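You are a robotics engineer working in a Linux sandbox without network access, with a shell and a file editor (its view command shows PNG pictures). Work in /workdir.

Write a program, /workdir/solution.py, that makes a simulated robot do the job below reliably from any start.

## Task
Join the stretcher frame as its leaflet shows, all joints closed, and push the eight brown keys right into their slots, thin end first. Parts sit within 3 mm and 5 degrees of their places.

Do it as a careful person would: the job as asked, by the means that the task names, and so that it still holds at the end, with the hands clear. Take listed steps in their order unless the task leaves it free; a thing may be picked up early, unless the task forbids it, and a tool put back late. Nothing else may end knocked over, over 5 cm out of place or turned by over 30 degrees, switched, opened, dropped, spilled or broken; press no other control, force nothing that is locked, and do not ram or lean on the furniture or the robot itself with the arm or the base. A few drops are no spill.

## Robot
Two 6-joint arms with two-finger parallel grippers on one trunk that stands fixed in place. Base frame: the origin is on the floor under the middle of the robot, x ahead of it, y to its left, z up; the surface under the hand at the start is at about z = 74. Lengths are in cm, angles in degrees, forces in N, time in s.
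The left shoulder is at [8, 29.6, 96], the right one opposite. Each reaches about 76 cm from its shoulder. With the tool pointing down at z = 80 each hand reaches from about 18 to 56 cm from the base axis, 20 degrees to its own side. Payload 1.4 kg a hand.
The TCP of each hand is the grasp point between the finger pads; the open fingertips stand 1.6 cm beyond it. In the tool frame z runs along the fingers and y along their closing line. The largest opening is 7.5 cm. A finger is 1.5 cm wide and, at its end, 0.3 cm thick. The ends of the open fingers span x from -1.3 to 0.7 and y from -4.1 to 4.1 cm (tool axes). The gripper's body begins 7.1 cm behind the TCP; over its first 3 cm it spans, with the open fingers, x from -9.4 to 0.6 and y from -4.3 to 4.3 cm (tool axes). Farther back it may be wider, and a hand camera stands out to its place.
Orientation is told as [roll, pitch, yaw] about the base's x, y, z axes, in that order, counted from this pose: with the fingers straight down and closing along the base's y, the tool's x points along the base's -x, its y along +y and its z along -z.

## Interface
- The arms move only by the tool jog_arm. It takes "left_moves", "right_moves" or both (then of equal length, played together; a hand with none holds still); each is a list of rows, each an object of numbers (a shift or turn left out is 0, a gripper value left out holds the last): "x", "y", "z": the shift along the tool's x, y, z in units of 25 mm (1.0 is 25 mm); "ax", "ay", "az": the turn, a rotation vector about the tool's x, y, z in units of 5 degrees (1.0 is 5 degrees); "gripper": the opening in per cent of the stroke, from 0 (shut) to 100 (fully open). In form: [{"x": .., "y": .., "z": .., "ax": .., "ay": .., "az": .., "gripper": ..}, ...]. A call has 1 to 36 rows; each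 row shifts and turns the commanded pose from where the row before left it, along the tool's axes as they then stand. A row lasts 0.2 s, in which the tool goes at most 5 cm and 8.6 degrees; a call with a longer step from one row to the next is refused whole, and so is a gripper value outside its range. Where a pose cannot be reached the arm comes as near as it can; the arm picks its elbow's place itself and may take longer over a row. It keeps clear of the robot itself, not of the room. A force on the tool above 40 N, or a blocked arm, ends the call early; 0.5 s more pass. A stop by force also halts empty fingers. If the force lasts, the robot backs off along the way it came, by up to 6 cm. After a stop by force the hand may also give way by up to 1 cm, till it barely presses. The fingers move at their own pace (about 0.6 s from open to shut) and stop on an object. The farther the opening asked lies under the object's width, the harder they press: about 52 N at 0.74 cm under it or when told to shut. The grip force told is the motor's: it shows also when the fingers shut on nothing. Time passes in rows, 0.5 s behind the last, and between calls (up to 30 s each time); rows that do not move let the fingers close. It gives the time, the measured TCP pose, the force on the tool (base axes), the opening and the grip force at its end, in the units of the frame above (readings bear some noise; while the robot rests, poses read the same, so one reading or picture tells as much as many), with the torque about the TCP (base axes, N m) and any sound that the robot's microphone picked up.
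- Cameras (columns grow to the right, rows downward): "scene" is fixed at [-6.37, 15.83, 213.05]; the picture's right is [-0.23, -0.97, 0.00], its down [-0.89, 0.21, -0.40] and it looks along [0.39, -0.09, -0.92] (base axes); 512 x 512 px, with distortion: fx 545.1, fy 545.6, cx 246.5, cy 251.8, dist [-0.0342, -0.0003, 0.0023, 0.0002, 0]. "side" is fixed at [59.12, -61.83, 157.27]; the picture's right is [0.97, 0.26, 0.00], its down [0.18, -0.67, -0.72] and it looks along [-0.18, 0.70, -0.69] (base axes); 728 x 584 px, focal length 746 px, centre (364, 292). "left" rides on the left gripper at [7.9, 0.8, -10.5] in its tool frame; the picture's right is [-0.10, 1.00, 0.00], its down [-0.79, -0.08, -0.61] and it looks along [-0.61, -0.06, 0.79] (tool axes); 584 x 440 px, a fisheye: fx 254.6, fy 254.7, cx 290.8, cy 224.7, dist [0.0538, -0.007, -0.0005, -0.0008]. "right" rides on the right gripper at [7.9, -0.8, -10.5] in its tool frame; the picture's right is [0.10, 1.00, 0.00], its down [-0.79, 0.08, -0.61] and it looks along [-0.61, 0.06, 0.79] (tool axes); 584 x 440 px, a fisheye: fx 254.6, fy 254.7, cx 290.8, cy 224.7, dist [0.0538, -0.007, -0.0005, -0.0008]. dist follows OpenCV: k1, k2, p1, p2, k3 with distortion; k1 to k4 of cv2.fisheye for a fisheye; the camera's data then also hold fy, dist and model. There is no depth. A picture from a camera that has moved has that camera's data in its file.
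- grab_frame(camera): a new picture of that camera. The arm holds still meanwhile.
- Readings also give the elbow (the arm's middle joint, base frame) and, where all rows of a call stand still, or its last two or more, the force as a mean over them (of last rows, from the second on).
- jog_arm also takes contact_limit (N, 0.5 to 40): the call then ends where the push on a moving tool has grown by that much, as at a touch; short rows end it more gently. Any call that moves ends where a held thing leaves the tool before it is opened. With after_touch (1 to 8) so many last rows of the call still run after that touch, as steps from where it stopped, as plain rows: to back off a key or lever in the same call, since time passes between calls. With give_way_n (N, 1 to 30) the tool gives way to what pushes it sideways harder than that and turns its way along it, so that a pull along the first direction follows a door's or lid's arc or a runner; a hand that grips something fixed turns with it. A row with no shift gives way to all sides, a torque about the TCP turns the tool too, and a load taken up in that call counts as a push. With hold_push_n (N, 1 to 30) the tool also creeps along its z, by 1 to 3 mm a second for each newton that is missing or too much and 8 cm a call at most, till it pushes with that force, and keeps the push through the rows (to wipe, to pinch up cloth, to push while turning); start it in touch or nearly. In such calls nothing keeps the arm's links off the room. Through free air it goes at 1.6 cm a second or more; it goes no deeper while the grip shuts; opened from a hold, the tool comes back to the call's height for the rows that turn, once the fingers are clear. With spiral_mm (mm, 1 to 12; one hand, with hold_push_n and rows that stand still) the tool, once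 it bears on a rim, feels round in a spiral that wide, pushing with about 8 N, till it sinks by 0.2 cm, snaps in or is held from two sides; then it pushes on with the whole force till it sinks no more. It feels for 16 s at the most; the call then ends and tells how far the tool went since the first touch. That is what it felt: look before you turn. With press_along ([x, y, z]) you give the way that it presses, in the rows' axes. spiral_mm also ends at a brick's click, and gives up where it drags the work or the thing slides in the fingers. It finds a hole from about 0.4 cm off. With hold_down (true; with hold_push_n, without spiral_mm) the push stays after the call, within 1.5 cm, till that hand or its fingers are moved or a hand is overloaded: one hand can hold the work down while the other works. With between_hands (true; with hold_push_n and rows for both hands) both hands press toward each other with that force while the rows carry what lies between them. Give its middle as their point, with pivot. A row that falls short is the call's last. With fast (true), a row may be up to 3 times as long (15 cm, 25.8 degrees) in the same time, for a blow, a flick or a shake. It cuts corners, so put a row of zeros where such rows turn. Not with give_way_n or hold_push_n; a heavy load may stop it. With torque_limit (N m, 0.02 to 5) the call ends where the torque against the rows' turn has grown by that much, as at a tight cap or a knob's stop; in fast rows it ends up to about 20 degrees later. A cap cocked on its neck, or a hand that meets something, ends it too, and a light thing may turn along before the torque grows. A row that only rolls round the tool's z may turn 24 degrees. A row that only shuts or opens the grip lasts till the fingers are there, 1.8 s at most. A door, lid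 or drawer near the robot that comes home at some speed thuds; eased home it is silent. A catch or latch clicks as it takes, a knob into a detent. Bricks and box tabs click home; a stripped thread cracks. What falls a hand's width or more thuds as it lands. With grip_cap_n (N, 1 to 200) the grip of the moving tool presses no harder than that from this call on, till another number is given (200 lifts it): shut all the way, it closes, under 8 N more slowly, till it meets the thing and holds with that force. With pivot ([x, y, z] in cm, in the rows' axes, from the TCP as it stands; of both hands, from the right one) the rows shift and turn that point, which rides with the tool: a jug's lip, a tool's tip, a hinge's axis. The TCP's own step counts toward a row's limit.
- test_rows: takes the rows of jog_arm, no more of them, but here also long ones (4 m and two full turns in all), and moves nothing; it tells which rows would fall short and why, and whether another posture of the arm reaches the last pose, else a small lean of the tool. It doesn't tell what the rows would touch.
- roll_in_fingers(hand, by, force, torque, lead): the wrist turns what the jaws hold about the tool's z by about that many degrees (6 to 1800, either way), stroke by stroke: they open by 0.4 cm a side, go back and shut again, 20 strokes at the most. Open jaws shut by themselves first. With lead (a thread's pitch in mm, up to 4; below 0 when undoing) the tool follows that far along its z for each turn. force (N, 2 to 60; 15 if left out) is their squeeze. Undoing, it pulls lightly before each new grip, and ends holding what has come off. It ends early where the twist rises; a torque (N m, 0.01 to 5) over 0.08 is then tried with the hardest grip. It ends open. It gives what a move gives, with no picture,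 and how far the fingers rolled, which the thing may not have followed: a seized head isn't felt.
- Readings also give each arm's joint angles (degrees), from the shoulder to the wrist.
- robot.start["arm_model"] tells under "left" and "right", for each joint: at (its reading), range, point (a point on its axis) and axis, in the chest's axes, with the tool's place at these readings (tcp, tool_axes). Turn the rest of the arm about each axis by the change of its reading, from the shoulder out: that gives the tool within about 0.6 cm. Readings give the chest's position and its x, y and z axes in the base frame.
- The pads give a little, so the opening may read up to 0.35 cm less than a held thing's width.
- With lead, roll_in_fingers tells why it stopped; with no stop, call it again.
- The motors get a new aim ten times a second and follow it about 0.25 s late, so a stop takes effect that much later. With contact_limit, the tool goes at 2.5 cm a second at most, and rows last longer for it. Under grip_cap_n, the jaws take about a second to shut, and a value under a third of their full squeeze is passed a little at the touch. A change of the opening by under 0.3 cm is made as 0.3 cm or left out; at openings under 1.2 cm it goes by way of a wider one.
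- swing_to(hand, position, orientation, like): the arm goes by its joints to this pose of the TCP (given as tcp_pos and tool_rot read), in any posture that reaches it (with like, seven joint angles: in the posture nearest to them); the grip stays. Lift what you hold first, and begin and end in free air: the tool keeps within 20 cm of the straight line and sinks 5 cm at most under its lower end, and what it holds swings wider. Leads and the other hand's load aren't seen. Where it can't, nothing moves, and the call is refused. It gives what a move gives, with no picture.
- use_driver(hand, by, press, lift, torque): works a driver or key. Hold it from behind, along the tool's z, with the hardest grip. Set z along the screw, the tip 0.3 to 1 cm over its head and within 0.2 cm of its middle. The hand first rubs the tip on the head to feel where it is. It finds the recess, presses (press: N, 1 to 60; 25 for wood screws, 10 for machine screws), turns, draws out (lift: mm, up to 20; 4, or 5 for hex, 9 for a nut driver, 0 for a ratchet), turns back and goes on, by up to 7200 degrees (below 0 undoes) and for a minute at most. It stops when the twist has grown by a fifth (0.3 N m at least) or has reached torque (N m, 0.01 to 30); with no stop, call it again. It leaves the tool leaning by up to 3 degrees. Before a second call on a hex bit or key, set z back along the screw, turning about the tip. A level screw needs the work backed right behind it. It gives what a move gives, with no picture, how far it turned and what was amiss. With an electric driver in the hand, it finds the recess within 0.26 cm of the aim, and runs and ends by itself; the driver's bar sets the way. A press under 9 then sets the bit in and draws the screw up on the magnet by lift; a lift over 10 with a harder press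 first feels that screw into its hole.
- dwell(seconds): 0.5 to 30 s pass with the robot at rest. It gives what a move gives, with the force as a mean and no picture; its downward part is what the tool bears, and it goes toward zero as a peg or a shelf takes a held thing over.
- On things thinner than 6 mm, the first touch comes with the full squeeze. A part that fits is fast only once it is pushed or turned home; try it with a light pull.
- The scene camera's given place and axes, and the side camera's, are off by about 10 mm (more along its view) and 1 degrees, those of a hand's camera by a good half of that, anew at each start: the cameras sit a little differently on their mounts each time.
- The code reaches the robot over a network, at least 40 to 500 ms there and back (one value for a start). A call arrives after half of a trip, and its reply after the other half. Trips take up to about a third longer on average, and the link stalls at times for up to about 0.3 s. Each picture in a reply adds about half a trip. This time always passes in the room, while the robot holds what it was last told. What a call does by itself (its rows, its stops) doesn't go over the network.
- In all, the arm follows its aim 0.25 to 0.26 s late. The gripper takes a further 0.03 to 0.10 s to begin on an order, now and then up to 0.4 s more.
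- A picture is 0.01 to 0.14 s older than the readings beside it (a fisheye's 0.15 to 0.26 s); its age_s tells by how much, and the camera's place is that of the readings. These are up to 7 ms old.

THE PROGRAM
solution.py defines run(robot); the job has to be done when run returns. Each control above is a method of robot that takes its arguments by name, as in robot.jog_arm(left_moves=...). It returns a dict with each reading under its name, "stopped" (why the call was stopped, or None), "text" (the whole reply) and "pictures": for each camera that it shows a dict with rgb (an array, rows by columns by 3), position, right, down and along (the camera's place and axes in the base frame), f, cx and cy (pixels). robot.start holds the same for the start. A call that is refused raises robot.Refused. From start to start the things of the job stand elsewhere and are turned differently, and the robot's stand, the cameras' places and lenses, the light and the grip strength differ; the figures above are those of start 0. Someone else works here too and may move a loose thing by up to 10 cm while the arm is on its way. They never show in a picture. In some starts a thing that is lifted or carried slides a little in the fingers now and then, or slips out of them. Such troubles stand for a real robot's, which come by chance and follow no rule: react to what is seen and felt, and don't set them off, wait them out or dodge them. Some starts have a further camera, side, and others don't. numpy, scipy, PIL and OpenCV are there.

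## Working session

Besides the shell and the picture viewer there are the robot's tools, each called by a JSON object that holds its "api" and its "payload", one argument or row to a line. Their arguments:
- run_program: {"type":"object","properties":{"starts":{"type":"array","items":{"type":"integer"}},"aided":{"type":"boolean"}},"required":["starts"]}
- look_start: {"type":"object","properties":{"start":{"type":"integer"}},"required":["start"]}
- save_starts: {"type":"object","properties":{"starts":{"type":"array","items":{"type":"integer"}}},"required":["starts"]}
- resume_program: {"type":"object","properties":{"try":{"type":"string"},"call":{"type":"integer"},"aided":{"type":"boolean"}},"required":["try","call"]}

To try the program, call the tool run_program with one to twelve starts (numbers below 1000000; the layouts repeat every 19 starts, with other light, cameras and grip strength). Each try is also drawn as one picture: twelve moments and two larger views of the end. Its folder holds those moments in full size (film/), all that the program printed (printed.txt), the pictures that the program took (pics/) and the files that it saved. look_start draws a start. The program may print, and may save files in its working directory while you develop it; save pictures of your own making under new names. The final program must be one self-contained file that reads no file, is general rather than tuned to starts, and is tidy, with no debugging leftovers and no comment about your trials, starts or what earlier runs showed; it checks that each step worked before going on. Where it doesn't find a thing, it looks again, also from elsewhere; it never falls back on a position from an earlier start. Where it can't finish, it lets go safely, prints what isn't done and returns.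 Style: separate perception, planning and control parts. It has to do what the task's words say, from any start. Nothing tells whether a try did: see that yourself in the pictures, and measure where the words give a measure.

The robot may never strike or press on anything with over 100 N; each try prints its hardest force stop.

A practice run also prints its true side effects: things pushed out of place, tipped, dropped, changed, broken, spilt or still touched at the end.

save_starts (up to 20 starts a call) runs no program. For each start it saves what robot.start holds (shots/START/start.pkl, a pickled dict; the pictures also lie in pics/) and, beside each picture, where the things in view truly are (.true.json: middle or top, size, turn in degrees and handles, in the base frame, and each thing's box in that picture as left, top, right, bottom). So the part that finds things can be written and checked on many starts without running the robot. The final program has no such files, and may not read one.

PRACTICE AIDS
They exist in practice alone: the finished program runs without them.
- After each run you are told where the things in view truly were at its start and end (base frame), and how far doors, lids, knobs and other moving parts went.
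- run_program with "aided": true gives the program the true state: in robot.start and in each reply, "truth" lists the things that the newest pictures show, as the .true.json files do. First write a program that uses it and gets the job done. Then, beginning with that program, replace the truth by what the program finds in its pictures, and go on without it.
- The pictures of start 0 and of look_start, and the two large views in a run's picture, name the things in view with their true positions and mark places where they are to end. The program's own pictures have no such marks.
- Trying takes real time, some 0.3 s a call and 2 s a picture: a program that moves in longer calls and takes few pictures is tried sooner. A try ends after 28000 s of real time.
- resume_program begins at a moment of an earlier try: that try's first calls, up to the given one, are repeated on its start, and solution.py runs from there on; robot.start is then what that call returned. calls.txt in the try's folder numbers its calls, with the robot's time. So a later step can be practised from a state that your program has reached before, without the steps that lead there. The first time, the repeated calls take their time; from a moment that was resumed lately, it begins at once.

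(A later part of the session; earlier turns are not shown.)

{"api": "run_program", "payload": {
  "starts": [3,14,0],
  "aided": true
}}

```text
start 3: the program ran to its end; ended at 507 s after 374 calls; force stops 0; side effects: none; picture: runs/026_start3/film.png
truly, at the start (base frame, cm): stamped stretcher bar middle [54.6, 14.2, 75.7], turned -89.0 degrees; long stretcher bar middle [25.6, 5.6, 75.7], turned 88.0 degrees; short stretcher bar middle [39.2, 13.3, 75.7], turned 83.0 degrees; short stretcher bar middle [34.6, 39.1, 75.7], turned -111.0 degrees; cross brace middle [55.2, 39.6, 75.7], turned -93.0 degrees; canvas key middle [36.1, -10.6, 75.9], turned 177.0 degrees; canvas key middle [35.7, -18.6, 75.9], turned 177.0 degrees; canvas key middle [41.3, -10.9, 75.9], turned 177.0 degrees; canvas key middle [40.9, -18.9, 75.9], turned 177.0 degrees; canvas key middle [46.5, -11.2, 75.9], turned 177.0 degrees; canvas key middle [46.1, -19.2, 75.9], turned 177.0 degrees; canvas key middle [51.7, -11.5, 75.9], turned 177.0 degrees; canvas key middle [51.3, -19.5, 75.9], turned 177.0 degrees; paint box middle [43.8, -47.0, 75.3], turned -90.0 degrees; green small tube middle [44.4, -40.4, 75.4], turned -90.0 degrees; yellow small tube middle [44.4, -53.6, 75.4], turned 90.0 degrees
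truly, at the end (base frame, cm): stamped stretcher bar middle [51.4, 17.3, 75.7], turned -88.0 degrees; long stretcher bar middle [32.4, 17.0, 75.7], turned 92.0 degrees; short stretcher bar middle [43.5, -1.1, 75.7], turned 90.0 degrees; short stretcher bar middle [40.7, 35.6, 75.7], turned -89.0 degrees; cross brace middle [43.0, 17.3, 75.7], turned -90.0 degrees; canvas key middle [36.1, -10.6, 75.9], turned 177.0 degrees; canvas key middle [35.7, -18.6, 75.9], turned 177.0 degrees; canvas key middle [41.3, -10.9, 75.9], turned 177.0 degrees; canvas key middle [40.9, -18.9, 75.9], turned 177.0 degrees; canvas key middle [46.5, -11.2, 75.9], turned 177.0 degrees; canvas key middle [46.1, -19.2, 75.9], turned 177.0 degrees; canvas key middle [51.7, -11.5, 75.9], turned 177.0 degrees; canvas key middle [51.3, -19.5, 75.9], turned 177.0 degrees; dipper cup middle [29.0, 56.5, 75.7], turned 90.0 degrees; dipper cup middle [37.0, 56.5, 75.7], turned 90.0 degrees; star knob middle [36.5, 65.0, 74.7], turned 90.0 degrees
Stopped: dev stop
Not done: the frame is not joined, and the keys are not in.

start 14: the program ran to its end; ended at 485 s after 333 calls; force stops 0; side effects: none; picture: runs/026_start14/film.png
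truly, at the start (base frame, cm): stamped stretcher bar middle [62.6, 10.1, 75.7], turned -92.0 degrees; long stretcher bar middle [31.0, 9.9, 75.7], turned 92.0 degrees; short stretcher bar middle [47.4, -0.1, 75.7], turned 63.0 degrees; short stretcher bar middle [45.4, 30.0, 75.7], turned 121.0 degrees; cross brace middle [48.4, 19.1, 75.7], turned -100.0 degrees; canvas key middle [39.8, -18.7, 75.9], turned -174.0 degrees; canvas key middle [40.7, -26.7, 75.9], turned -174.0 degrees; canvas key middle [45.0, -18.2, 75.9], turned -174.0 degrees; canvas key middle [45.9, -26.1, 75.9], turned -174.0 degrees; canvas key middle [50.2, -17.6, 75.9], turned -174.0 degrees; canvas key middle [51.1, -25.5, 75.9], turned -174.0 degrees; canvas key middle [55.3, -17.0, 75.9], turned -174.0 degrees; canvas key middle [56.2, -24.9, 75.9], turned -174.0 degrees; key rest middle [48.1, -22.3, 74.8], turned -84.0 degrees; green small tube middle [49.4, -45.4, 75.4], turned -90.0 degrees; black small tube middle [54.6, -45.4, 75.4], turned -90.0 degrees
truly, at the end (base frame, cm): stamped stretcher bar middle [53.1, 23.3, 75.7], turned -90.0 degrees; long stretcher bar middle [36.2, 23.4, 75.7], turned 90.0 degrees; short stretcher bar middle [44.6, 4.9, 75.7], turned 90.0 degrees; short stretcher bar middle [44.8, 41.7, 75.7], turned -90.0 degrees; cross brace middle [44.7, 23.3, 75.7], turned 90.0 degrees; canvas key middle [39.8, -18.7, 75.9], turned -174.0 degrees; canvas key middle [40.7, -26.7, 75.9], turned -174.0 degrees; canvas key middle [45.0, -18.2, 75.9], turned -174.0 degrees; canvas key middle [45.9, -26.1, 75.9], turned -174.0 degrees; canvas key middle [50.2, -17.6, 75.9], turned -174.0 degrees; canvas key middle [51.1, -25.5, 75.9], turned -174.0 degrees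; canvas key middle [55.3, -17.0, 75.9], turned -174.0 degrees; canvas key middle [56.2, -24.9, 75.9], turned -174.0 degrees; dipper cup middle [34.0, 51.5, 75.7], turned 90.0 degrees; head rail middle [34.0, 63.5, 74.6], turned -90.0 degrees; dipper cup middle [42.0, 51.5, 75.7], turned 90.0 degrees
Stopped: dev stop
Not done: 8 of the keys are not right in.

start 0: the program ran to its end; ended at 612 s after 451 calls; force stops 0; side effects: none; picture: runs/026_start0/film.png
truly, at the start (base frame, cm): stamped stretcher bar middle [63.6, 36.6, 75.7], turned -105.0 degrees; long stretcher bar middle [31.4, 15.6, 75.7], turned 93.0 degrees; short stretcher bar middle [50.4, 9.7, 75.7], turned 176.0 degrees; short stretcher bar middle [48.7, 46.9, 75.7], turned -33.0 degrees; cross brace middle [45.0, 23.0, 75.7], turned 84.0 degrees; canvas key middle [39.1, -7.5, 75.9], turned -177.0 degrees; canvas key middle [39.5, -15.5, 75.9], turned -177.0 degrees; canvas key middle [44.3, -7.2, 75.9], turned -177.0 degrees; canvas key middle [44.7, -15.2, 75.9], turned -177.0 degrees; canvas key middle [49.5, -7.0, 75.9], turned -177.0 degrees; canvas key middle [49.9, -14.9, 75.9], turned -177.0 degrees; canvas key middle [54.6, -6.7, 75.9], turned -177.0 degrees; canvas key middle [55.0, -14.7, 75.9], turned -177.0 degrees; paint box middle [48.8, -42.0, 75.3], turned -90.0 degrees; green small tube middle [49.4, -35.4, 75.4], turned -90.0 degrees; yellow small tube middle [49.4, -48.6, 75.4], turned 90.0 degrees
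truly, at the end (base frame, cm): stamped stretcher bar middle [58.4, 26.1, 75.7], turned -94.0 degrees; long stretcher bar middle [39.0, 28.4, 75.7], turned 88.0 degrees; short stretcher bar middle [48.8, 8.4, 75.7], turned 86.0 degrees; short stretcher bar middle [51.2, 44.9, 75.7], turned -92.0 degrees; cross brace middle [49.8, 26.9, 75.7], turned -95.0 degrees; canvas key middle [39.1, -7.5, 75.9], turned -177.0 degrees; canvas key middle [39.5, -15.5, 75.9], turned -177.0 degrees; canvas key middle [44.3, -7.2, 75.9], turned -177.0 degrees; canvas key middle [44.7, -15.2, 75.9], turned -177.0 degrees; canvas key middle [49.5, -7.0, 75.9], turned -177.0 degrees; canvas key middle [49.9, -14.9, 75.9], turned -177.0 degrees; canvas key middle [54.6, -6.7, 75.9], turned -177.0 degrees; canvas key middle [55.0, -14.7, 75.9], turned -177.0 degrees; dipper cup middle [34.0, 61.5, 75.7], turned 90.0 degrees; dipper cup middle [42.0, 61.5, 75.7], turned 90.0 degrees; head rail middle [34.0, 73.5, 74.6], turned -90.0 degrees
Stopped: dev stop
Not done: the frame is not joined, and the keys are not in.
```

```bash
cd /workdir; for r in runs/026*; do echo $r; grep "^STEP\|SETBACK\|^END\|CRASH" $r/log.txt | tail -n +9 | cut -c1-170; done
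```

```text
runs/026_start0
STEP 18 t=56.9 S1(62.4,36.3,75)f6.0 L2(29.9,15.6,-87)f4.0 s3(49.0,9.6,85)f4.7 b4(43.7,22.9,173)f0.0 s5(47.6,46.9,57)f0.0
STEP 20 t=60.4 S1(62.4,36.3,75)f8.0 L2(29.9,15.6,-87)f4.0 s3(49.0,9.5,85)f4.7 b4(43.7,22.9,173)f0.0 s5(47.6,46.8,-123)f0.2
STEP 22 t=65.4 S1(62.4,36.3,75)f8.0 L2(30.0,15.6,-87)f4.0 s3(49.0,9.5,85)f4.7 b4(43.7,22.8,173)f0.0 s5(47.6,46.8,-123)f0.2
STEP 24 t=67.7 S1(62.4,36.3,75)f8.0 L2(30.0,15.6,-87)f4.0 s3(49.0,9.5,85)f4.7 b4(43.7,22.9,173)f0.0 s5(47.6,46.8,-123)f0.2
STEP 26 t=73.6 S1(62.5,36.3,75)f8.0 L2(30.0,15.5,-87)f4.0 s3(49.1,9.5,85)f4.7 b4(43.8,22.8,173)f0.0 s5(47.7,46.8,-123)f0.2
STEP 41 t=97.3 S1(62.6,36.3,75)f8.0 L2(28.7,27.5,-94)f4.0 s3(49.1,9.5,85)f8.0 b4(43.8,22.8,174)f0.0 s5(47.7,46.8,-123)f0.2
STEP 61 t=125.6 S1(62.6,36.3,75)f8.0 L2(28.7,27.5,-94)f8.0 s3(40.8,2.1,-4)f8.0 b4(43.8,22.8,173)f0.0 s5(47.7,46.8,-123)f0.2
STEP 80 t=153.2 S1(62.5,36.2,75)f8.0 L2(28.7,27.5,-94)f8.0 s3(40.8,2.1,-4)f8.0 b4(28.8,-12.5,86)f0.0 s5(47.7,46.8,-123)f0.2
STEP 98 t=177.6 S1(51.3,26.0,86)f8.0 L2(28.7,27.5,-94)f8.0 s3(40.8,2.1,-4)f8.0 b4(28.8,-12.5,86)f0.0 s5(47.7,46.8,-123)f3.2
STEP 118 t=203.1 s3[-0.06  2.69 -0.86] L2[-0.2   5.81  0.1 ] keys 
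STEP 154 t=238.5 s3[ 0.13 -0.05 -1.02] L2[ 0.53  6.35 -1.78] keys 
STEP 173 t=264.2 s3[ 0.12  0.02 -1.05] s5[-0.03  3.06 -0.05] L2[ 0.48  6.5  -1.65] keys 
STEP 203 t=294.8 s3[ 0.06  0.13 -0.91] s5[ 0.01 -0.05  0.11] L2[ 0.41  6.72 -1.06] keys 
STEP 220 t=323.1 s3[ 0.12  0.09 -1.03] s5[ 0.02 -0.05  0.1 ] L2[ 0.42  6.72 -1.08] keys 
STEP 238 t=355.6 s3[ 0.08  0.1  -0.84] s5[ 0.02 -0.02  0.09] b4[0.03 2.94 0.09] L2[ 0.35  6.76 -1.05] keys 
STEP 269 t=388.2 s3[ 0.04  0.15 -0.72] s5[-0.01  0.08  0.23] b4[-0.01  0.02  0.07] L2[ 0.24  6.88 -0.93] keys 
STEP 328 t=464.4 s3[ 0.02  2.14 -0.72] s5[0.18 1.83 0.08] b4[ 0.38  1.57 -1.08] L2[0.14 0.42 0.13] keys 
SETBACK 444 a tenon does not go in ['join', 'slide', 'g', 'slide']
STEP 449 t=606.8 s3[-0.64  3.87 -0.37] s5[-0.44  3.75  0.34] b4[-0.24  3.41 -1.02] keys 
END 450 s3[-0.64  3.87 -0.37] s5[-0.44  3.75  0.34] b4[-0.24  3.41 -1.02] keys  604s cpu 45
runs/026_start14
STEP 18 t=51.9 L1(30.6,10.7,-88)f4.5 S2(62.2,10.9,88)f4.9 s3(44.9,30.8,32)f2.3 b4(47.9,19.9,170)f0.0 s5(47.0,0.7,-27)f4.6
STEP 20 t=56.3 L1(30.6,10.7,-88)f4.5 S2(62.2,10.9,88)f4.9 s3(44.9,30.8,32)f2.3 b4(47.9,19.9,170)f0.0 s5(47.1,0.7,-27)f4.6
STEP 35 t=83.5 L1(27.9,24.1,-90)f4.5 S2(62.2,10.9,88)f8.0 s3(44.9,30.8,32)f4.1 b4(47.9,19.9,170)f0.0 s5(47.1,0.7,-27)f8.0
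STEP 52 t=111.4 L1(27.9,24.0,-90)f8.0 S2(62.2,10.9,88)f8.0 s3(55.8,39.3,-90)f4.1 b4(47.9,19.9,170)f0.0 s5(47.0,0.7,-27)f8.0
STEP 69 t=137.2 L1(27.9,24.0,-90)f8.0 S2(62.2,10.9,88)f8.0 s3(55.8,39.3,-90)f4.4 b4(55.9,17.9,-90)f0.0 s5(47.1,0.7,-27)f8.0
STEP 87 t=162.7 L1(27.9,24.0,-90)f8.0 S2(50.3,24.0,90)f8.0 s3(55.8,39.3,-90)f4.4 b4(55.9,17.9,-90)f0.0 s5(47.1,0.7,-27)f8.0
STEP 104 t=188.6 s3[-0.09  2.77 -0.17] L1[-0.02  5.61 -0.26] keys 
STEP 132 t=221.8 s3[-0.04  0.09  0.48] L1[-0.4   5.92  0.72] keys 
STEP 148 t=246.6 s3[-0.03  0.09  0.48] s5[ 0.01  2.86 -0.13] L1[-0.4   5.93  0.69] keys 
STEP 196 t=300.2 s3[0.02 0.05 0.18] s5[-0.01  0.03 -0.13] L1[-0.14  6.19 -0.02] keys 
STEP 214 t=328.6 s3[ 0.1   0.08 -0.38] s5[-0.02  0.02 -0.08] b4[-0.05  2.77 -0.74] L1[-0.14  6.17 -0.03] keys 
STEP 241 t=361.3 s3[ 0.08  0.51 -0.27] s5[-0.01  0.38 -0.07] b4[ 0.    0.04 -0.08] L1[-0.17  6.56  0.1 ] keys 
STEP 260 t=385.3 s3[ 0.07  0.13 -0.35] s5[-0.11  0.35  0.03] b4[-0.09  0.07 -0.06] L1[-0.24  6.61  0.2 ] keys 
STEP 278 t=410.3 s3[ 0.17  0.09 -0.5 ] s5[ 0.03  0.06 -0.04] b4[ 0.09  0.1  -0.13] L1[-0.1   6.63  0.04] keys 
STEP 297 t=434.9 s3[ 0.06  0.14 -0.16] s5[-0.14 -0.    0.24] b4[-0.11  0.13  0.05] L1[-0.25  6.66  0.25] keys 
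STEP 331 t=479.6 s3[ 0.16  0.5  -0.34] s5[-0.02  0.5   0.1 ] b4[0.05 0.55 0.13] L1[0.08 0.21 0.03] keys 
END 332 s3[ 0.16  0.5  -0.34] s5[-0.02  0.5   0.1 ] b4[0.05 0.55 0.13] L1[0.08 0.21 0.03] keys  461s cpu 38
runs/026_start3
STEP 18 t=54.8 S1(52.4,15.4,92)f5.0 L2(23.5,6.5,-92)f3.9 s3(32.1,40.1,159)f2.0 b4(52.7,40.8,-2)f0.0 s5(37.0,14.3,-6)f2.0
STEP 20 t=61.5 S1(52.4,15.4,92)f5.0 L2(23.5,6.4,-92)f3.9 s3(32.1,40.1,159)f2.0 b4(52.8,40.8,-2)f0.0 s5(37.1,14.3,-6)f2.0
STEP 36 t=91.3 S1(52.4,15.4,92)f8.0 L2(21.2,18.1,-90)f3.9 s3(32.1,40.1,159)f2.0 b4(52.8,40.8,-2)f0.0 s5(38.8,21.5,-7)f0.0
STEP 53 t=115.6 S1(52.4,15.3,92)f8.0 L2(21.2,18.0,-90)f3.9 s3(32.1,40.0,159)f3.4 b4(52.8,40.7,-2)f0.0 s5(38.0,48.6,0)f0.0
STEP 72 t=139.8 S1(43.6,18.0,90)f8.0 L2(21.2,18.0,-90)f8.0 s3(32.2,40.0,159)f3.4 b4(52.8,40.7,-2)f0.0 s5(38.1,48.6,-0)f0.0
STEP 88 t=162.5 s3[-0.15  2.81  0.22] L2[-0.19  5.49  0.25] keys 
STEP 121 t=199.9 s3[-0.09  0.04  0.51] L2[-0.99  6.09  2.04] keys 
STEP 139 t=226.6 s3[-0.05  0.06  0.58] s5[0.11 2.98 0.32] L2[-0.99  6.11  2.1 ] keys 
STEP 172 t=262.3 s3[0.   0.03 0.36] s5[ 0.04  0.01 -0.21] L2[-0.77  6.28  1.59] keys 
STEP 189 t=288.4 s3[0.03 0.06 0.03] s5[ 0.04 -0.   -0.17] b4[-0.07  2.85 -0.03] L2[-0.78  6.27  1.61] keys 
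STEP 217 t=320.5 s3[ 0.09  0.49 -0.6 ] s5[ 0.12  0.55 -0.95] b4[-0.02  0.   -0.03] L2[-0.59  6.73  1.39] keys 
STEP 237 t=344.7 s3[ 0.05  0.07 -0.15] s5[ 0.02  0.51 -0.58] b4[-0.1   0.13  0.39] L2[-0.8   6.86  1.83] keys 
STEP 258 t=370.8 s3[ 0.1   0.07 -0.22] s5[-0.03  0.02  0.03] b4[-0.01  0.18  0.43] L2[-0.74  6.89  1.73] keys 
SETBACK 367 a tenon does not go in ['join', 'slide', 'g', 'slide']
STEP 372 t=501.4 s3[ 0.17  0.52 -0.81] s5[ 0.15  0.83 -0.98] b4[0.02 0.48 0.39] L2[0.37 2.57 0.77] keys 
END 373 s3[ 0.17  0.52 -0.81] s5[ 0.15  0.83 -0.98] b4[0.02 0.48 0.39] L2[0.37 2.57 0.77] keys  513s cpu 41
```

```bash
cd /workdir && awk '/^STEP 297/,/^END/' runs/026_start14/log.txt | cut -c1-230 | sed 's/ r0:[0-9/!]*//; s/ k[0-9]*:[0-9/!]*//g'
```

```text
STEP 297 t=434.9 s3[ 0.06  0.14 -0.16] s5[-0.14 -0.    0.24] b4[-0.11  0.13  0.05] L1[-0.25  6.66  0.25] keys 
  slide L1[27.90 24.00 75.70|-0.1 -0.0 -90.2] left hold(at3.1 flip0 p0 sk0) c0.2 0.5
  take L1[27.90 24.00 75.70|-0.1 -0.0 -90.2] left hold(at3.1 flip0 p0 sk0)
      #298 l n=16 t=439.3 p=[27.96, 19.88, 80.98] r=[0.5, -1.3, -89.1] F=[1.1, -1.1, -0.2] w=4.81 g=0.1 
    look 299 left 0.2s L1:158/165 S2:142/147 s3:169/177! b4:172/178 s5:50/50
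      #300 l n=3 t=441.0 p=[28.14, 19.7, 79.64] r=[1.2, -1.8, -90.2] F=[0.2, 0.9, -0.1] w=4.81 g=0.0 
      #301 l n=1 t=441.9 p=[28.06, 19.71, 79.46] r=[1.2, -1.7, -90.2] F=[0.1, -0.2, 0.7] w=4.81 g=0.1 
      #302 l n=8 t=444.4 p=[28.03, 19.71, 75.99] r=[1.1, -1.7, -89.8] F=[0.3, 0.1, 0.9] w=4.81 g=0.1 
      #303 l n=2 t=445.7 p=[28.01, 19.73, 76.01] r=[1.0, -1.7, -89.8] F=[0.5, -1.2, -0.7] w=3.19 g=55.3 
    look 304 left 0.2s L1:102/108 S2:100/100 s3:169/177! b4:173/180 s5:59/59
      held L1 [27.88 24.00 75.72|-0.2 0.1 -90.3] grip [3.07 0.01 0.40|-180.0 -0.3 -180.0] T[28.4, 23.3, 75.7] 90.0 misfit [-0.25  6.69  0.17] off -0.21 S [51.37 24.06 75.69|-0.2 -0.0 89.5]
  line_up left
      #305 l n=2 t=447.2 p=[28.01, 19.73, 76.0] r=[1.0, -1.7, -89.8] F=[0.1, -0.1, -0.6] w=3.19 g=55.1 
      #306 l n=10 t=449.9 p=[32.06, 19.71, 76.17] r=[1.5, -2.0, -89.6] F=[0.3, 1.0, -1.2] w=3.19 g=54.9 
      #307 l n=1 t=450.8 p=[32.09, 19.92, 76.19] r=[1.4, -1.9, -89.9] F=[0.5, -1.2, -2.8] w=3.19 g=55.0 
      #308 l n=1 t=451.7 p=[31.98, 19.89, 76.31] r=[1.3, -1.6, -90.1] F=[0.2, -0.8, -3.1] w=3.19 g=55.5 
    look 309 left 0.2s L1:99/108 S2:140/143 s3:169/177! b4:216/237 s5:23/23
      held L1 [31.83 24.15 75.98|-0.1 0.0 -90.5] grip [3.07 0.01 0.41|180.0 -0.3 -180.0] T[32.3, 23.4, 76.0] 89.0 misfit [-0.09  2.74 -0.01] off -0.03 S [51.37 24.06 75.69|-0.2 -0.0 89.5]
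      #310 l n=4 t=453.7 p=[32.03, 20.03, 75.98] r=[1.3, -1.5, -90.0] F=[-0.4, -0.2, 1.6] w=3.19 g=55.3 
      #311 l n=6 t=455.6 p=[32.01, 19.99, 75.96] r=[1.2, -1.4, -90.0] F=[-1.4, 0.2, 3.3] w=3.19 g=6.2 
    look 312 left 0.2s L1:97/108 S2:141/142 s3:169/177! b4:222/233 s5:23/23
      held L1 [31.85 24.19 75.70|0.0 0.0 -90.6] grip [3.07 0.02 0.40|-179.9 -0.1 -179.9] T[32.3, 23.4, 75.7] 89.0 misfit [-0.04  2.72 -0.1 ] off 0.02 S [51.37 24.05 75.69|-0.2 -0.0 89.5]
  glide left 1.4000000000000001
      #313 l n=6 t=457.9 p=[32.25, 20.12, 75.98] r=[0.4, -1.2, -89.6] F=[-0.9, -1.7, 3.1] w=3.19 g=6.3 
      #314 l n=6 t=459.8 p=[32.94, 20.15, 75.99] r=[0.5, -1.2, -89.7] F=[-0.8, 0.7, 1.0] w=3.19 g=6.5 
      #315 l n=4 t=461.4 p=[33.17, 20.19, 75.93] r=[-0.1, -1.0, -89.5] F=[-2.6, -0.8, 4.9] w=3.19 g=6.4 
      #316 l n=2 t=462.5 p=[33.44, 20.19, 75.96] r=[0.2, -1.1, -89.5] F=[-1.0, 1.9, 0.2] w=3.19 g=6.6 
    look 317 left 0.2s L1:94/98 S2:149/161 s3:169/177! b4:199/217 s5:8/11
      held L1 [33.25 24.31 75.70|0.0 0.0 -90.4] grip [3.06 0.05 0.40|-178.8 0.2 -179.7] T[33.7, 23.5, 75.7] 89.0 misfit [0.1  1.43 0.11] off 0.07 S [51.48 24.04 75.69|-0.2 -0.0 89.5]
  glide left 0.5
      #318 l n=6 t=464.9 p=[34.13, 20.14, 75.98] r=[0.3, -1.2, -89.5] F=[-3.1, 0.3, 1.3] w=3.19 g=5.5 
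      #319 l n=2 t=466.0 p=[34.17, 20.17, 75.96] r=[-0.1, -1.0, -89.5] F=[-3.9, -0.3, 4.3] w=3.19 g=5.9 
      #320 l n=2 t=467.1 p=[34.4, 20.14, 75.97] r=[-0.1, -1.0, -89.6] F=[-1.5, 0.6, 0.3] w=3.19 g=5.9 
    look 321 left 0.2s L1:91/98 S2:157/170 s3:169/177! b4:182/208 s5:8/11!
      held L1 [34.23 24.24 75.70|-0.0 0.0 -90.5] grip [3.05 0.06 0.40|-178.5 0.2 -179.7] T[34.6, 23.5, 75.7] 89.0 misfit [0.12 0.47 0.07] off 0.05 S [51.49 23.94 75.69|-0.2 -0.0 89.4]
  glide left -0.5
      #322 l n=6 t=469.4 p=[34.78, 20.16, 75.96] r=[-0.8, -0.8, -89.5] F=[-4.4, -0.1, 3.0] w=3.19 g=6.2 
      #323 l n=5 t=471.1 p=[35.19, 20.14, 75.93] r=[-1.1, -0.7, -89.4] F=[-5.0, 0.6, 3.4] w=3.21 g=6.5 
      #324 l n=2 t=472.2 p=[35.34, 20.08, 75.98] r=[-1.0, -0.7, -89.4] F=[-2.7, 0.6, 0.6] w=3.21 g=6.6 
    look 325 left 0.2s L1:90/95 S2:152/174 s3:169/177! b4:169/181 s5:8/11!
      held L1 [35.13 24.16 75.70|-0.0 0.0 -90.2] grip [3.04 0.05 0.40|-177.6 0.5 -179.8] T[35.5, 23.4, 75.8] 90.0 misfit [0.07 0.15 0.12] off -0.00 S [52.08 24.01 75.69|-0.2 -0.0 89.7]
  glide left -0.5
      #326 l n=6 t=474.6 p=[36.13, 20.01, 75.97] r=[-0.8, -0.8, -89.4] F=[-3.0, 1.0, 0.2] w=3.21 g=6.6 
    look 327 left 0.2s L1:90/95 S2:154/171 s3:169/177! b4:166/180 s5:8/11!
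      held L1 [35.90 24.07 75.70|0.0 0.0 -90.1] grip [3.03 0.05 0.38|-177.8 0.4 -179.9] T[36.2, 23.4, 75.8] 90.0 misfit [0.04 0.13 0.06] off -0.04 S [52.83 23.99 75.69|-0.3 -0.0 89.9]
      #328 l n=3 t=476.3 p=[35.98, 19.96, 75.95] r=[1.2, -1.7, -89.7] F=[1.4, -2.3, 2.0] w=3.21 g=6.8 
      #329 l n=2 t=477.6 p=[36.05, 20.0, 75.95] r=[1.1, -1.6, -90.3] F=[-0.7, 1.4, 0.6] w=4.5 g=0.1 
      #330 l n=6 t=479.6 p=[35.94, 20.22, 80.27] r=[0.8, -1.5, -90.3] F=[-0.3, -0.2, -0.7] w=4.5 g=0.1 
    look 331 left 0.2s L1:151/151 S2:183/194 s3:169/177! b4:149/159 s5:15/16
STEP 331 t=479.6 s3[ 0.16  0.5  -0.34] s5[-0.02  0.5   0.1 ] b4[0.05 0.55 0.13] L1[0.08 0.21 0.03] keys 
      #332 l n=18 t=484.4 p=[18.14, 52.08, 96.88] r=[1.8, -0.3, 0.4] F=[-0.5, 1.2, -1.3] w=4.5 g=0.1 
END 332 s3[ 0.16  0.5  -0.34] s5[-0.02  0.5   0.1 ] b4[0.05 0.55 0.13] L1[0.08 0.21 0.03] keys  461s cpu 38
```

```bash
cd /workdir && awk '/^STEP 258/,/^END/' runs/026_start3/log.txt | grep -v "^      #\|    look" | cut -c1-230 | head -50; echo; awk '/^STEP 269/,/^STEP 328/' runs/026_start0/log.txt | grep -v "^      #\|    look" | cut -c1-230 | head -40
```

```text
STEP 258 t=370.8 s3[ 0.1   0.07 -0.22] s5[-0.03  0.02  0.03] b4[-0.01  0.18  0.43] L2[-0.74  6.89  1.73] keys 
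  slide L2[21.21 18.07 75.70|-0.2 -0.0 -90.1] left hold(at3.1 flip0 p0 sk0) c0.2 0.5
  take L2[21.21 18.07 75.70|-0.2 -0.0 -90.1] left hold(at3.1 flip0 p0 sk0)
      held L2 [21.27 18.07 75.71|-0.1 0.2 -90.0] grip [3.13 -0.02 0.42|-179.8 -0.1 179.9] T[23.5, 17.3, 75.7] 90.0 misfit [-0.73  6.84  1.79] off -0.72 S [44.92 18.05 75.69|-0.2 -0.0 88.2]
  line_up left
      held L2 [25.57 18.55 75.94|0.1 -0.4 -91.9] grip [3.13 -0.02 0.44|-179.8 -0.1 179.9] T[27.8, 17.7, 75.9] 88.0 misfit [-0.12  2.57 -0.04] off -0.11 S [44.94 18.04 75.69|-0.2 -0.0 88.1]
      held L2 [25.46 18.68 75.99|-0.1 0.3 -91.6] grip [3.13 -0.01 0.43|-179.8 -0.3 179.9] T[27.7, 17.8, 76.0] 88.0 misfit [-0.01  2.68  0.28] off 0.02 S [44.93 18.05 75.69|-0.2 -0.0 88.1]
      held L2 [25.43 18.75 75.70|-0.0 0.0 -91.4] grip [3.13 -0.02 0.35|180.0 -0.1 179.9] T[27.7, 17.9, 75.7] 88.0 misfit [0.05 2.72 0.46] off 0.08 S [44.94 18.04 75.69|-0.2 -0.0 88.1]
  glide left 1.4000000000000001
      held L2 [26.67 19.01 75.70|-0.0 0.0 -90.4] grip [3.11 0.01 0.37|-178.0 0.8 179.8] T[28.8, 18.1, 75.7] 89.0 misfit [0.32 2.29 1.29] off 0.25 S [45.74 18.13 75.69|-0.3 -0.0 88.3]
  line_up left
      held L2 [26.04 18.71 76.06|0.0 0.3 -91.7] grip [3.11 0.00 0.30|-178.0 0.3 179.7] T[28.4, 17.8, 76.0] 88.0 misfit [-0.04  2.86  0.03] off -0.06 S [45.69 18.15 75.69|-0.3 -0.0 88.2]
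      held L2 [25.96 18.78 75.70|-0.0 0.0 -91.8] grip [3.10 0.00 0.33|-177.8 0.7 179.7] T[28.2, 17.9, 75.7] 88.0 misfit [ 0.05  2.92 -0.01] off 0.01 S [45.67 18.12 75.69|-0.3 -0.0 88.2]
  glide left 1.4000000000000001
      held L2 [27.40 18.94 75.70|-0.0 -0.0 -90.8] grip [3.08 0.05 0.36|-176.1 1.2 179.8] T[29.5, 18.1, 75.8] 89.0 misfit [0.33 2.3  0.73] off 0.18 S [46.48 18.11 75.69|-0.3 -0.0 88.5]
  line_up left
      held L2 [26.77 18.58 76.17|0.4 -0.0 -91.9] grip [3.08 0.05 0.27|-176.1 0.9 179.8] T[29.1, 17.7, 76.1] 88.0 misfit [-0.09  2.86 -0.32] off -0.16 S [46.42 18.14 75.69|-0.3 -0.0 88.4]
      held L2 [26.57 18.74 76.01|-0.3 0.0 -91.6] grip [3.09 0.05 0.26|-176.1 0.9 179.8] T[28.9, 17.8, 75.9] 88.0 misfit [ 0.07  3.03 -0.03] off -0.02 S [46.40 18.14 75.69|-0.3 -0.0 88.5]
      held L2 [26.46 18.84 75.70|-0.0 0.0 -91.4] grip [3.07 0.03 0.29|-175.7 1.2 179.8] T[28.8, 18.0, 75.8] 88.0 misfit [0.18 3.15 0.14] off 0.06 S [46.39 18.13 75.69|-0.3 -0.0 88.4]
  glide left 1.4000000000000001
      held L2 [28.26 18.93 75.93|-1.3 0.7 -89.9] grip [2.93 0.12 0.09|-174.1 1.0 179.9] T[30.3, 18.2, 75.9] 90.0 misfit [0.2  2.25 1.97] off 0.13 S [47.29 18.12 75.69|-0.3 -0.0 88.1]
  line_up left
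      held L2 [27.42 18.73 76.11|0.2 0.2 -92.4] grip [2.93 0.12 0.06|-174.1 0.8 179.8] T[29.7, 18.0, 76.0] 87.0 misfit [-0.09  3.02 -0.38] off -0.13 S [47.23 18.12 75.69|-0.3 -0.0 88.0]
      held L2 [27.36 18.89 75.98|0.1 0.2 -92.3] grip [2.93 0.12 0.04|-174.1 0.6 179.9] T[29.6, 18.2, 75.9] 87.0 misfit [ 0.07  3.06 -0.31] off 0.02 S [47.20 18.13 75.69|-0.3 -0.0 88.0]
      held L2 [27.43 19.08 75.89|-0.4 0.4 -92.2] grip [3.07 0.12 0.05|-174.4 0.5 180.0] T[29.7, 18.2, 75.8] 87.0 misfit [ 0.26  2.98 -0.29] off 0.21 S [47.19 18.14 75.69|-0.3 -0.0 88.0]
      held L2 [27.35 18.81 75.91|-0.1 0.4 -92.1] grip [3.08 0.12 0.03|-174.4 0.2 180.0] T[29.6, 18.0, 75.9] 87.0 misfit [ 0.03  3.03 -0.17] off -0.03 S [47.17 18.11 75.69|-0.3 -0.0 88.1]
      held L2 [27.41 18.66 76.01|0.2 0.1 -91.7] grip [3.09 0.12 0.02|-174.4 0.1 180.0] T[29.6, 17.8, 75.9] 88.0 misfit [-0.11  2.96  0.2 ] off -0.17 S [47.17 18.09 75.69|-0.3 -0.0 88.1]
      held L2 [27.35 19.23 75.70|-0.0 0.0 -91.8] grip [3.64 0.11 0.15|-174.7 0.1 -179.9] T[29.6, 17.8, 75.8] 88.0 misfit [0.45 3.03 0.14] off 0.38 S [47.15 18.12 75.69|-0.3 -0.0 88.1]
      held L2 [27.38 18.51 76.01|-0.3 0.6 -91.9] grip [3.49 0.11 0.00|-174.7 -0.8 -179.9] T[29.6, 17.2, 75.9] 88.0 misfit [-0.26  2.97  0.07] off -0.33 S [47.16 18.11 75.69|-0.3 -0.0 88.1]
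      held L2 [27.25 18.49 76.03|-0.3 0.3 -92.1] grip [3.47 0.12 -0.04|-174.8 -1.1 -179.9] T[29.5, 17.2, 76.0] 87.0 misfit [-0.29  3.1  -0.21] off -0.37 S [47.15 18.11 75.69|-0.3 -0.0 88.1]
      held L2 [27.38 18.55 76.08|-0.1 -0.0 -91.8] grip [3.47 0.11 -0.06|-174.8 -1.2 -179.9] T[29.6, 17.3, 76.0] 88.0 misfit [-0.23  2.97  0.1 ] off -0.32 S [47.15 18.12 75.69|-0.3 -0.0 88.1]
      held L2 [27.41 18.60 75.88|-0.1 0.5 -91.7] grip [3.42 0.11 -0.08|-174.9 -1.5 180.0] T[29.6, 17.3, 75.8] 88.0 misfit [-0.2   2.94  0.18] off -0.29 S [47.15 18.14 75.69|-0.3 -0.0 88.1]
  glide left 1.4000000000000001
      held L2 [28.72 18.69 76.24|-1.3 0.5 -89.9] grip [3.25 0.30 -0.31|-168.5 -0.7 -180.0] T[30.4, 17.5, 76.0] 90.0 misfit [-0.03  2.32  1.2 ] off -0.28 S [47.84 18.34 75.69|-0.3 -0.0 88.9]
SETBACK 367 a tenon does not go in ['join', 'slide', 'g', 'slide']
  put_down left
STEP 372 t=501.4 s3[ 0.17  0.52 -0.81] s5[ 0.15  0.83 -0.98] b4[0.02 0.48 0.39] L2[0.37 2.57 0.77] keys 
END 373 s3[ 0.17  0.52 -0.81] s5[ 0.15  0.83 -0.98] b4[0.02 0.48 0.39] L2[0.37 2.57 0.77] keys  513s cpu 41

STEP 269 t=388.2 s3[ 0.04  0.15 -0.72] s5[-0.01  0.08  0.23] b4[-0.01  0.02  0.07] L2[ 0.24  6.88 -0.93] keys 
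  slide L2[28.69 27.47 75.70|-0.1 0.0 -94.1] left hold(at3.1 flip0 p0 sk0) c0.2 0.5
  take L2[28.69 27.47 75.70|-0.1 0.0 -94.1] left hold(at3.1 flip0 p0 sk0)
      held L2 [28.59 27.48 75.72|-0.5 0.0 -94.3] grip [3.10 -0.02 0.37|-179.9 0.3 179.9] T[29.9, 27.6, 75.7] 86.0 misfit [ 0.25  6.97 -1.17] off 0.20 S [52.31 25.92 75.70|-0.1 -0.1 86.8]
  line_up left
      held L2 [32.96 26.94 75.96|0.2 -0.6 -93.3] grip [3.09 -0.02 0.39|-179.9 0.7 180.0] T[34.1, 27.1, 75.9] 87.0 misfit [-0.05  2.59 -0.1 ] off -0.10 S [52.32 25.92 75.70|-0.1 -0.1 86.8]
      held L2 [32.69 27.15 75.98|-0.1 0.1 -92.8] grip [3.09 -0.02 0.39|-179.9 0.7 180.0] T[33.9, 27.3, 76.0] 88.0 misfit [0.15 2.87 0.37] off 0.10 S [52.33 25.91 75.70|-0.1 -0.1 86.8]
      held L2 [32.84 27.05 76.00|0.0 0.0 -93.0] grip [3.09 -0.02 0.39|-179.9 0.7 180.0] T[34.1, 27.2, 76.0] 88.0 misfit [0.05 2.72 0.21] off 0.00 S [52.33 25.91 75.70|-0.1 -0.1 86.8]
      held L2 [32.81 27.05 75.70|0.0 -0.0 -93.0] grip [3.09 -0.01 0.38|-179.6 0.9 180.0] T[34.0, 27.2, 75.7] 88.0 misfit [0.06 2.76 0.24] off 0.00 S [52.34 25.90 75.70|-0.1 -0.1 86.8]
  glide left 1.4000000000000001
      held L2 [34.14 27.20 75.70|-0.0 0.0 -91.5] grip [3.08 -0.03 0.33|-177.1 1.9 179.5] T[35.3, 27.4, 75.7] 89.0 misfit [0.3  2.32 1.66] off 0.17 S [53.22 25.84 75.70|-0.1 -0.1 86.8]
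  line_up left
      held L2 [33.58 26.98 76.21|-0.3 0.5 -94.0] grip [3.05 0.03 0.18|-177.4 1.4 -180.0] T[34.8, 27.1, 76.2] 87.0 misfit [ 0.    2.83 -0.73] off -0.07 S [53.19 25.85 75.70|-0.1 -0.1 86.7]
      held L2 [33.52 26.97 75.70|-0.0 0.0 -94.0] grip [3.02 0.05 0.22|-177.0 1.9 -180.0] T[34.7, 27.1, 75.8] 87.0 misfit [-0.01  2.89 -0.7 ] off -0.09 S [53.18 25.85 75.70|-0.1 -0.1 86.7]
  glide left 1.4000000000000001
      held L2 [34.92 27.28 76.11|-1.6 0.4 -92.3] grip [3.11 0.22 0.03|-170.9 2.6 -180.0] T[35.7, 27.4, 76.0] 88.0 misfit [0.36 1.83 1.03] off 0.10 S [53.49 25.83 75.70|-0.1 -0.1 86.6]
  glide left 0.5
      held L2 [36.60 26.66 76.21|-1.0 0.3 -92.7] grip [2.60 0.27 -0.01|-169.3 3.7 -180.0] T[37.3, 27.4, 76.0] 88.0 misfit [-0.14  1.73  0.98] off -0.45 S [55.10 25.63 75.70|-0.1 -0.0 86.4]
  glide left -0.5
      held L2 [38.93 26.54 76.19|-0.5 0.2 -93.6] grip [2.38 0.27 -0.03|-169.2 3.6 179.9] T[39.7, 27.5, 76.0] 87.0 misfit [-0.31 -0.42  0.24] off -0.65 S [55.30 25.76 75.70|-0.1 -0.1 86.2]
STEP 328 t=464.4 s3[ 0.02  2.14 -0.72] s5[0.18 1.83 0.08] b4[ 0.38  1.57 -1.08] L2[0.14 0.42 0.13] keys 
```

```bash
cd /workdir && f(){ cut -c1-230 | sed 's/ r0:[0-9/!]*//; s/ k[0-9]*:[0-9/!]*//g; s/grip \[.*\] T/T/; s/ w=.*//'; }; awk '/^STEP 189/,/^STEP 217/' runs/026_start3/log.txt | f | grep -v "^    look"| tail -n +8;  awk '/^STEP 88 /,/^STEP 121/' runs/026_start3/log.txt | f | grep -v "^    look"| tail -n +8; grep -c line_up runs/026*/log.txt
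```

```text
      #195 l n=8 t=296.5 p=[35.19, 16.84, 76.02] r=[-1.0, -3.0, -6.2] F=[0.9, 1.0, 0.7]
      #196 l n=2 t=297.8 p=[35.19, 16.87, 76.0] r=[-1.0, -3.0, -6.2] F=[-0.5, 0.3, 3.0]
      held b4 [33.03 18.45 75.68|-0.4 0.5 -1.8] T[35.2, 17.5, 75.7] -92.0 misfit [-0.06  2.86 -0.13] off -0.08 S [44.28 18.18 75.69|-0.2 0.0 88.3]
  line_up left
      #198 l n=2 t=299.4 p=[35.19, 16.87, 76.0] r=[-1.0, -3.0, -6.2] F=[-0.4, 0.6, 3.4]
      #199 l n=2 t=300.5 p=[35.46, 16.93, 76.16] r=[-0.6, -3.4, -6.2] F=[-0.1, -0.1, -0.4]
      #200 l n=1 t=301.4 p=[35.53, 16.92, 76.25] r=[-0.6, -3.4, -6.2] F=[0.2, -0.1, -0.6]
      #201 l n=1 t=302.2 p=[35.51, 16.87, 76.29] r=[-0.6, -3.3, -6.2] F=[-0.4, -0.3, -2.1]
      held b4 [33.35 18.45 75.87|-0.2 0.5 -1.9] T[35.6, 17.5, 75.9] -92.0 misfit [-0.04  2.54 -0.21] off -0.08 S [44.29 18.18 75.69|-0.2 0.0 88.3]
      #203 l n=3 t=304.0 p=[35.45, 16.94, 76.16] r=[-0.6, -3.3, -6.2] F=[-0.4, -1.1, -1.0]
      #204 l n=6 t=305.9 p=[35.45, 16.99, 76.12] r=[-0.7, -3.3, -6.1] F=[0.5, 0.0, 0.1]
      held b4 [33.26 18.49 75.70|-0.0 0.0 -1.9] T[35.5, 17.6, 75.8] -92.0 misfit [-0.01  2.63 -0.21] off -0.05 S [44.29 18.18 75.69|-0.2 0.0 88.3]
  glide left 1.4000000000000001
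      #206 l n=6 t=308.3 p=[35.96, 16.89, 76.14] r=[-0.4, -3.0, -6.0] F=[-2.0, 0.2, 0.4]
      #207 l n=6 t=310.1 p=[36.64, 16.79, 76.13] r=[-0.4, -3.0, -5.8] F=[-3.0, 0.2, -1.4]
      held b4 [34.42 18.27 75.70|-0.0 0.0 -1.6] T[36.6, 17.4, 75.8] -92.0 misfit [-0.08  1.89 -0.01] off -0.09 S [44.70 18.08 75.69|-0.2 0.0 88.5]
  glide left 0.5
      #209 l n=6 t=312.5 p=[37.56, 16.78, 76.05] r=[-0.4, -3.4, -5.7] F=[-2.5, 1.0, 1.3]
      #210 l n=4 t=314.0 p=[38.13, 16.84, 76.08] r=[-0.4, -3.7, -5.8] F=[-1.9, 0.1, -0.7]
      held b4 [35.90 18.32 75.70|-0.0 0.0 -1.6] T[38.1, 17.4, 75.7] -92.0 misfit [ 0.02  0.41 -0.13] off 0.00 S [44.71 18.08 75.69|-0.2 0.0 88.5]
  glide left -0.05
      #212 l n=4 t=316.0 p=[38.58, 16.81, 76.11] r=[-0.4, -3.6, -5.8] F=[-2.1, 0.5, -0.1]
      held b4 [36.37 18.29 75.70|-0.0 0.0 -1.6] T[38.6, 17.3, 75.8] -92.0 misfit [-0.   -0.02 -0.12] off -0.02 S [44.74 18.09 75.69|-0.2 0.0 88.6]
      #214 l n=1 t=317.3 p=[38.58, 16.78, 76.12] r=[-0.4, -3.6, -5.8] F=[-0.9, -1.2, -1.3]
      #215 l n=2 t=318.6 p=[38.58, 16.76, 76.11] r=[-0.4, -3.6, -6.0] F=[-0.3, 0.3, 0.8]
      #216 l n=6 t=320.5 p=[38.51, 16.58, 80.26] r=[-0.4, -3.6, -6.2] F=[1.3, 0.2, -0.8]
STEP 217 t=320.5 s3[ 0.09  0.49 -0.6 ] s5[ 0.12  0.55 -0.95] b4[-0.02  0.   -0.03] L2[-0.59  6.73  1.39] keys 
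      #94 l n=8 t=170.4 p=[34.92, 35.87, 75.99] r=[1.3, -2.4, -4.2] F=[0.2, 0.8, 0.3]
      #95 l n=1 t=171.2 p=[34.84, 35.84, 75.88] r=[1.3, -2.4, -4.2] F=[0.1, -0.7, 1.4]
      #96 l n=2 t=172.5 p=[34.77, 35.84, 75.83] r=[1.3, -2.6, -4.2] F=[-0.9, -0.5, -1.1]
      held s3 [32.41 36.38 75.72|0.3 -0.4 180.0] T[34.8, 35.5, 75.7] -91.0 misfit [-0.19  2.79  0.2 ] off -0.16 S [43.52 18.12 75.70|-0.0 0.0 89.8]
  line_up left
      #98 l n=2 t=174.0 p=[34.78, 35.84, 75.83] r=[1.3, -2.6, -4.2] F=[-1.0, 0.5, -0.3]
      #99 l n=2 t=175.1 p=[34.94, 35.94, 76.0] r=[1.6, -3.0, -4.2] F=[0.1, -0.3, -0.9]
      #100 l n=1 t=175.9 p=[35.02, 36.03, 76.17] r=[1.6, -3.0, -4.5] F=[-0.5, 0.0, -1.8]
      held s3 [32.65 36.52 75.98|0.0 -0.2 179.7] T[35.0, 35.6, 76.0] -91.0 misfit [-0.05  2.55 -0.07] off -0.06 S [43.52 18.12 75.70|-0.0 0.0 89.7]
      #102 l n=4 t=177.8 p=[35.07, 36.0, 75.83] r=[1.6, -3.0, -4.5] F=[-1.0, 0.1, 1.5]
      #103 l n=6 t=179.7 p=[35.06, 36.04, 75.82] r=[1.6, -3.0, -4.4] F=[-0.2, 0.0, 1.3]
      held s3 [32.68 36.55 75.70|0.0 -0.0 179.8] T[35.1, 35.7, 75.7] -91.0 misfit [-0.02  2.52  0.01] off -0.02 S [43.52 18.12 75.70|-0.0 0.0 89.7]
  glide left 1.4000000000000001
      #105 l n=6 t=182.0 p=[35.36, 36.0, 75.76] r=[1.4, -2.3, -4.6] F=[-2.3, 0.6, 0.3]
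      #106 l n=6 t=184.0 p=[35.98, 36.04, 75.74] r=[1.4, -2.1, -4.7] F=[-1.9, -0.2, 0.4]
      #107 l n=2 t=185.1 p=[36.16, 36.03, 75.73] r=[1.4, -2.1, -4.7] F=[-1.2, 0.0, 1.4]
      held s3 [33.74 36.68 75.70|0.0 -0.0 179.7] T[36.1, 35.8, 75.7] -91.0 misfit [0.02 1.73 0.36] off 0.07 S [43.65 18.15 75.70|-0.0 -0.0 89.3]
  glide left 0.5
      #109 l n=6 t=187.4 p=[37.02, 35.99, 75.76] r=[1.9, -2.3, -5.0] F=[-2.0, 1.1, 1.8]
      #110 l n=3 t=188.7 p=[37.55, 36.03, 75.83] r=[2.0, -2.6, -5.1] F=[-0.8, 0.0, 0.4]
      held s3 [35.13 36.72 75.70|-0.0 -0.0 179.3] T[37.5, 35.8, 75.7] -91.0 misfit [-0.01  0.69  0.57] off 0.08 S [43.82 18.13 75.70|-0.1 -0.0 88.8]
  glide left -0.05
      #112 l n=6 t=191.0 p=[38.09, 35.97, 75.77] r=[2.0, -2.5, -5.2] F=[-2.1, 0.6, 1.6]
      #113 l n=2 t=192.0 p=[38.42, 36.08, 75.82] r=[2.0, -2.6, -5.1] F=[-2.2, 0.0, -1.0]
      held s3 [35.98 36.74 75.70|0.0 -0.0 179.2] T[38.3, 35.8, 75.7] -91.0 misfit [-0.13  0.29  1.11] off 0.05 S [44.06 18.18 75.70|-0.1 -0.0 88.1]
  glide left -0.05
      #115 l n=3 t=193.7 p=[38.63, 36.05, 75.78] r=[2.0, -2.3, -5.3] F=[-2.0, -0.1, 1.2]
      #116 l n=2 t=194.8 p=[38.84, 36.08, 75.77] r=[2.0, -2.4, -6.0] F=[1.1, 0.4, 4.1]
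      held s3 [36.37 36.81 75.70|0.0 -0.0 178.5] T[38.7, 35.9, 75.7] -92.0 misfit [-0.07  0.05  0.57] off 0.02 S [44.15 18.18 75.70|-0.1 0.0 87.9]
      #118 l n=1 t=196.6 p=[38.82, 36.07, 75.7] r=[2.3, -2.9, -6.2] F=[1.0, 1.2, 2.2]
      #119 l n=2 t=197.8 p=[38.87, 36.06, 75.67] r=[2.0, -2.9, -6.3] F=[-0.6, 0.4, 0.3]
      #120 l n=7 t=199.9 p=[38.74, 35.92, 80.03] r=[2.1, -2.8, -6.4] F=[0.0, 0.2, -0.5]
STEP 121 t=199.9 s3[-0.09  0.04  0.51] L2[-0.99  6.09  2.04] keys 
runs/026_start0/log.txt:9
runs/026_start14/log.txt:5
runs/026_start3/log.txt:7
```

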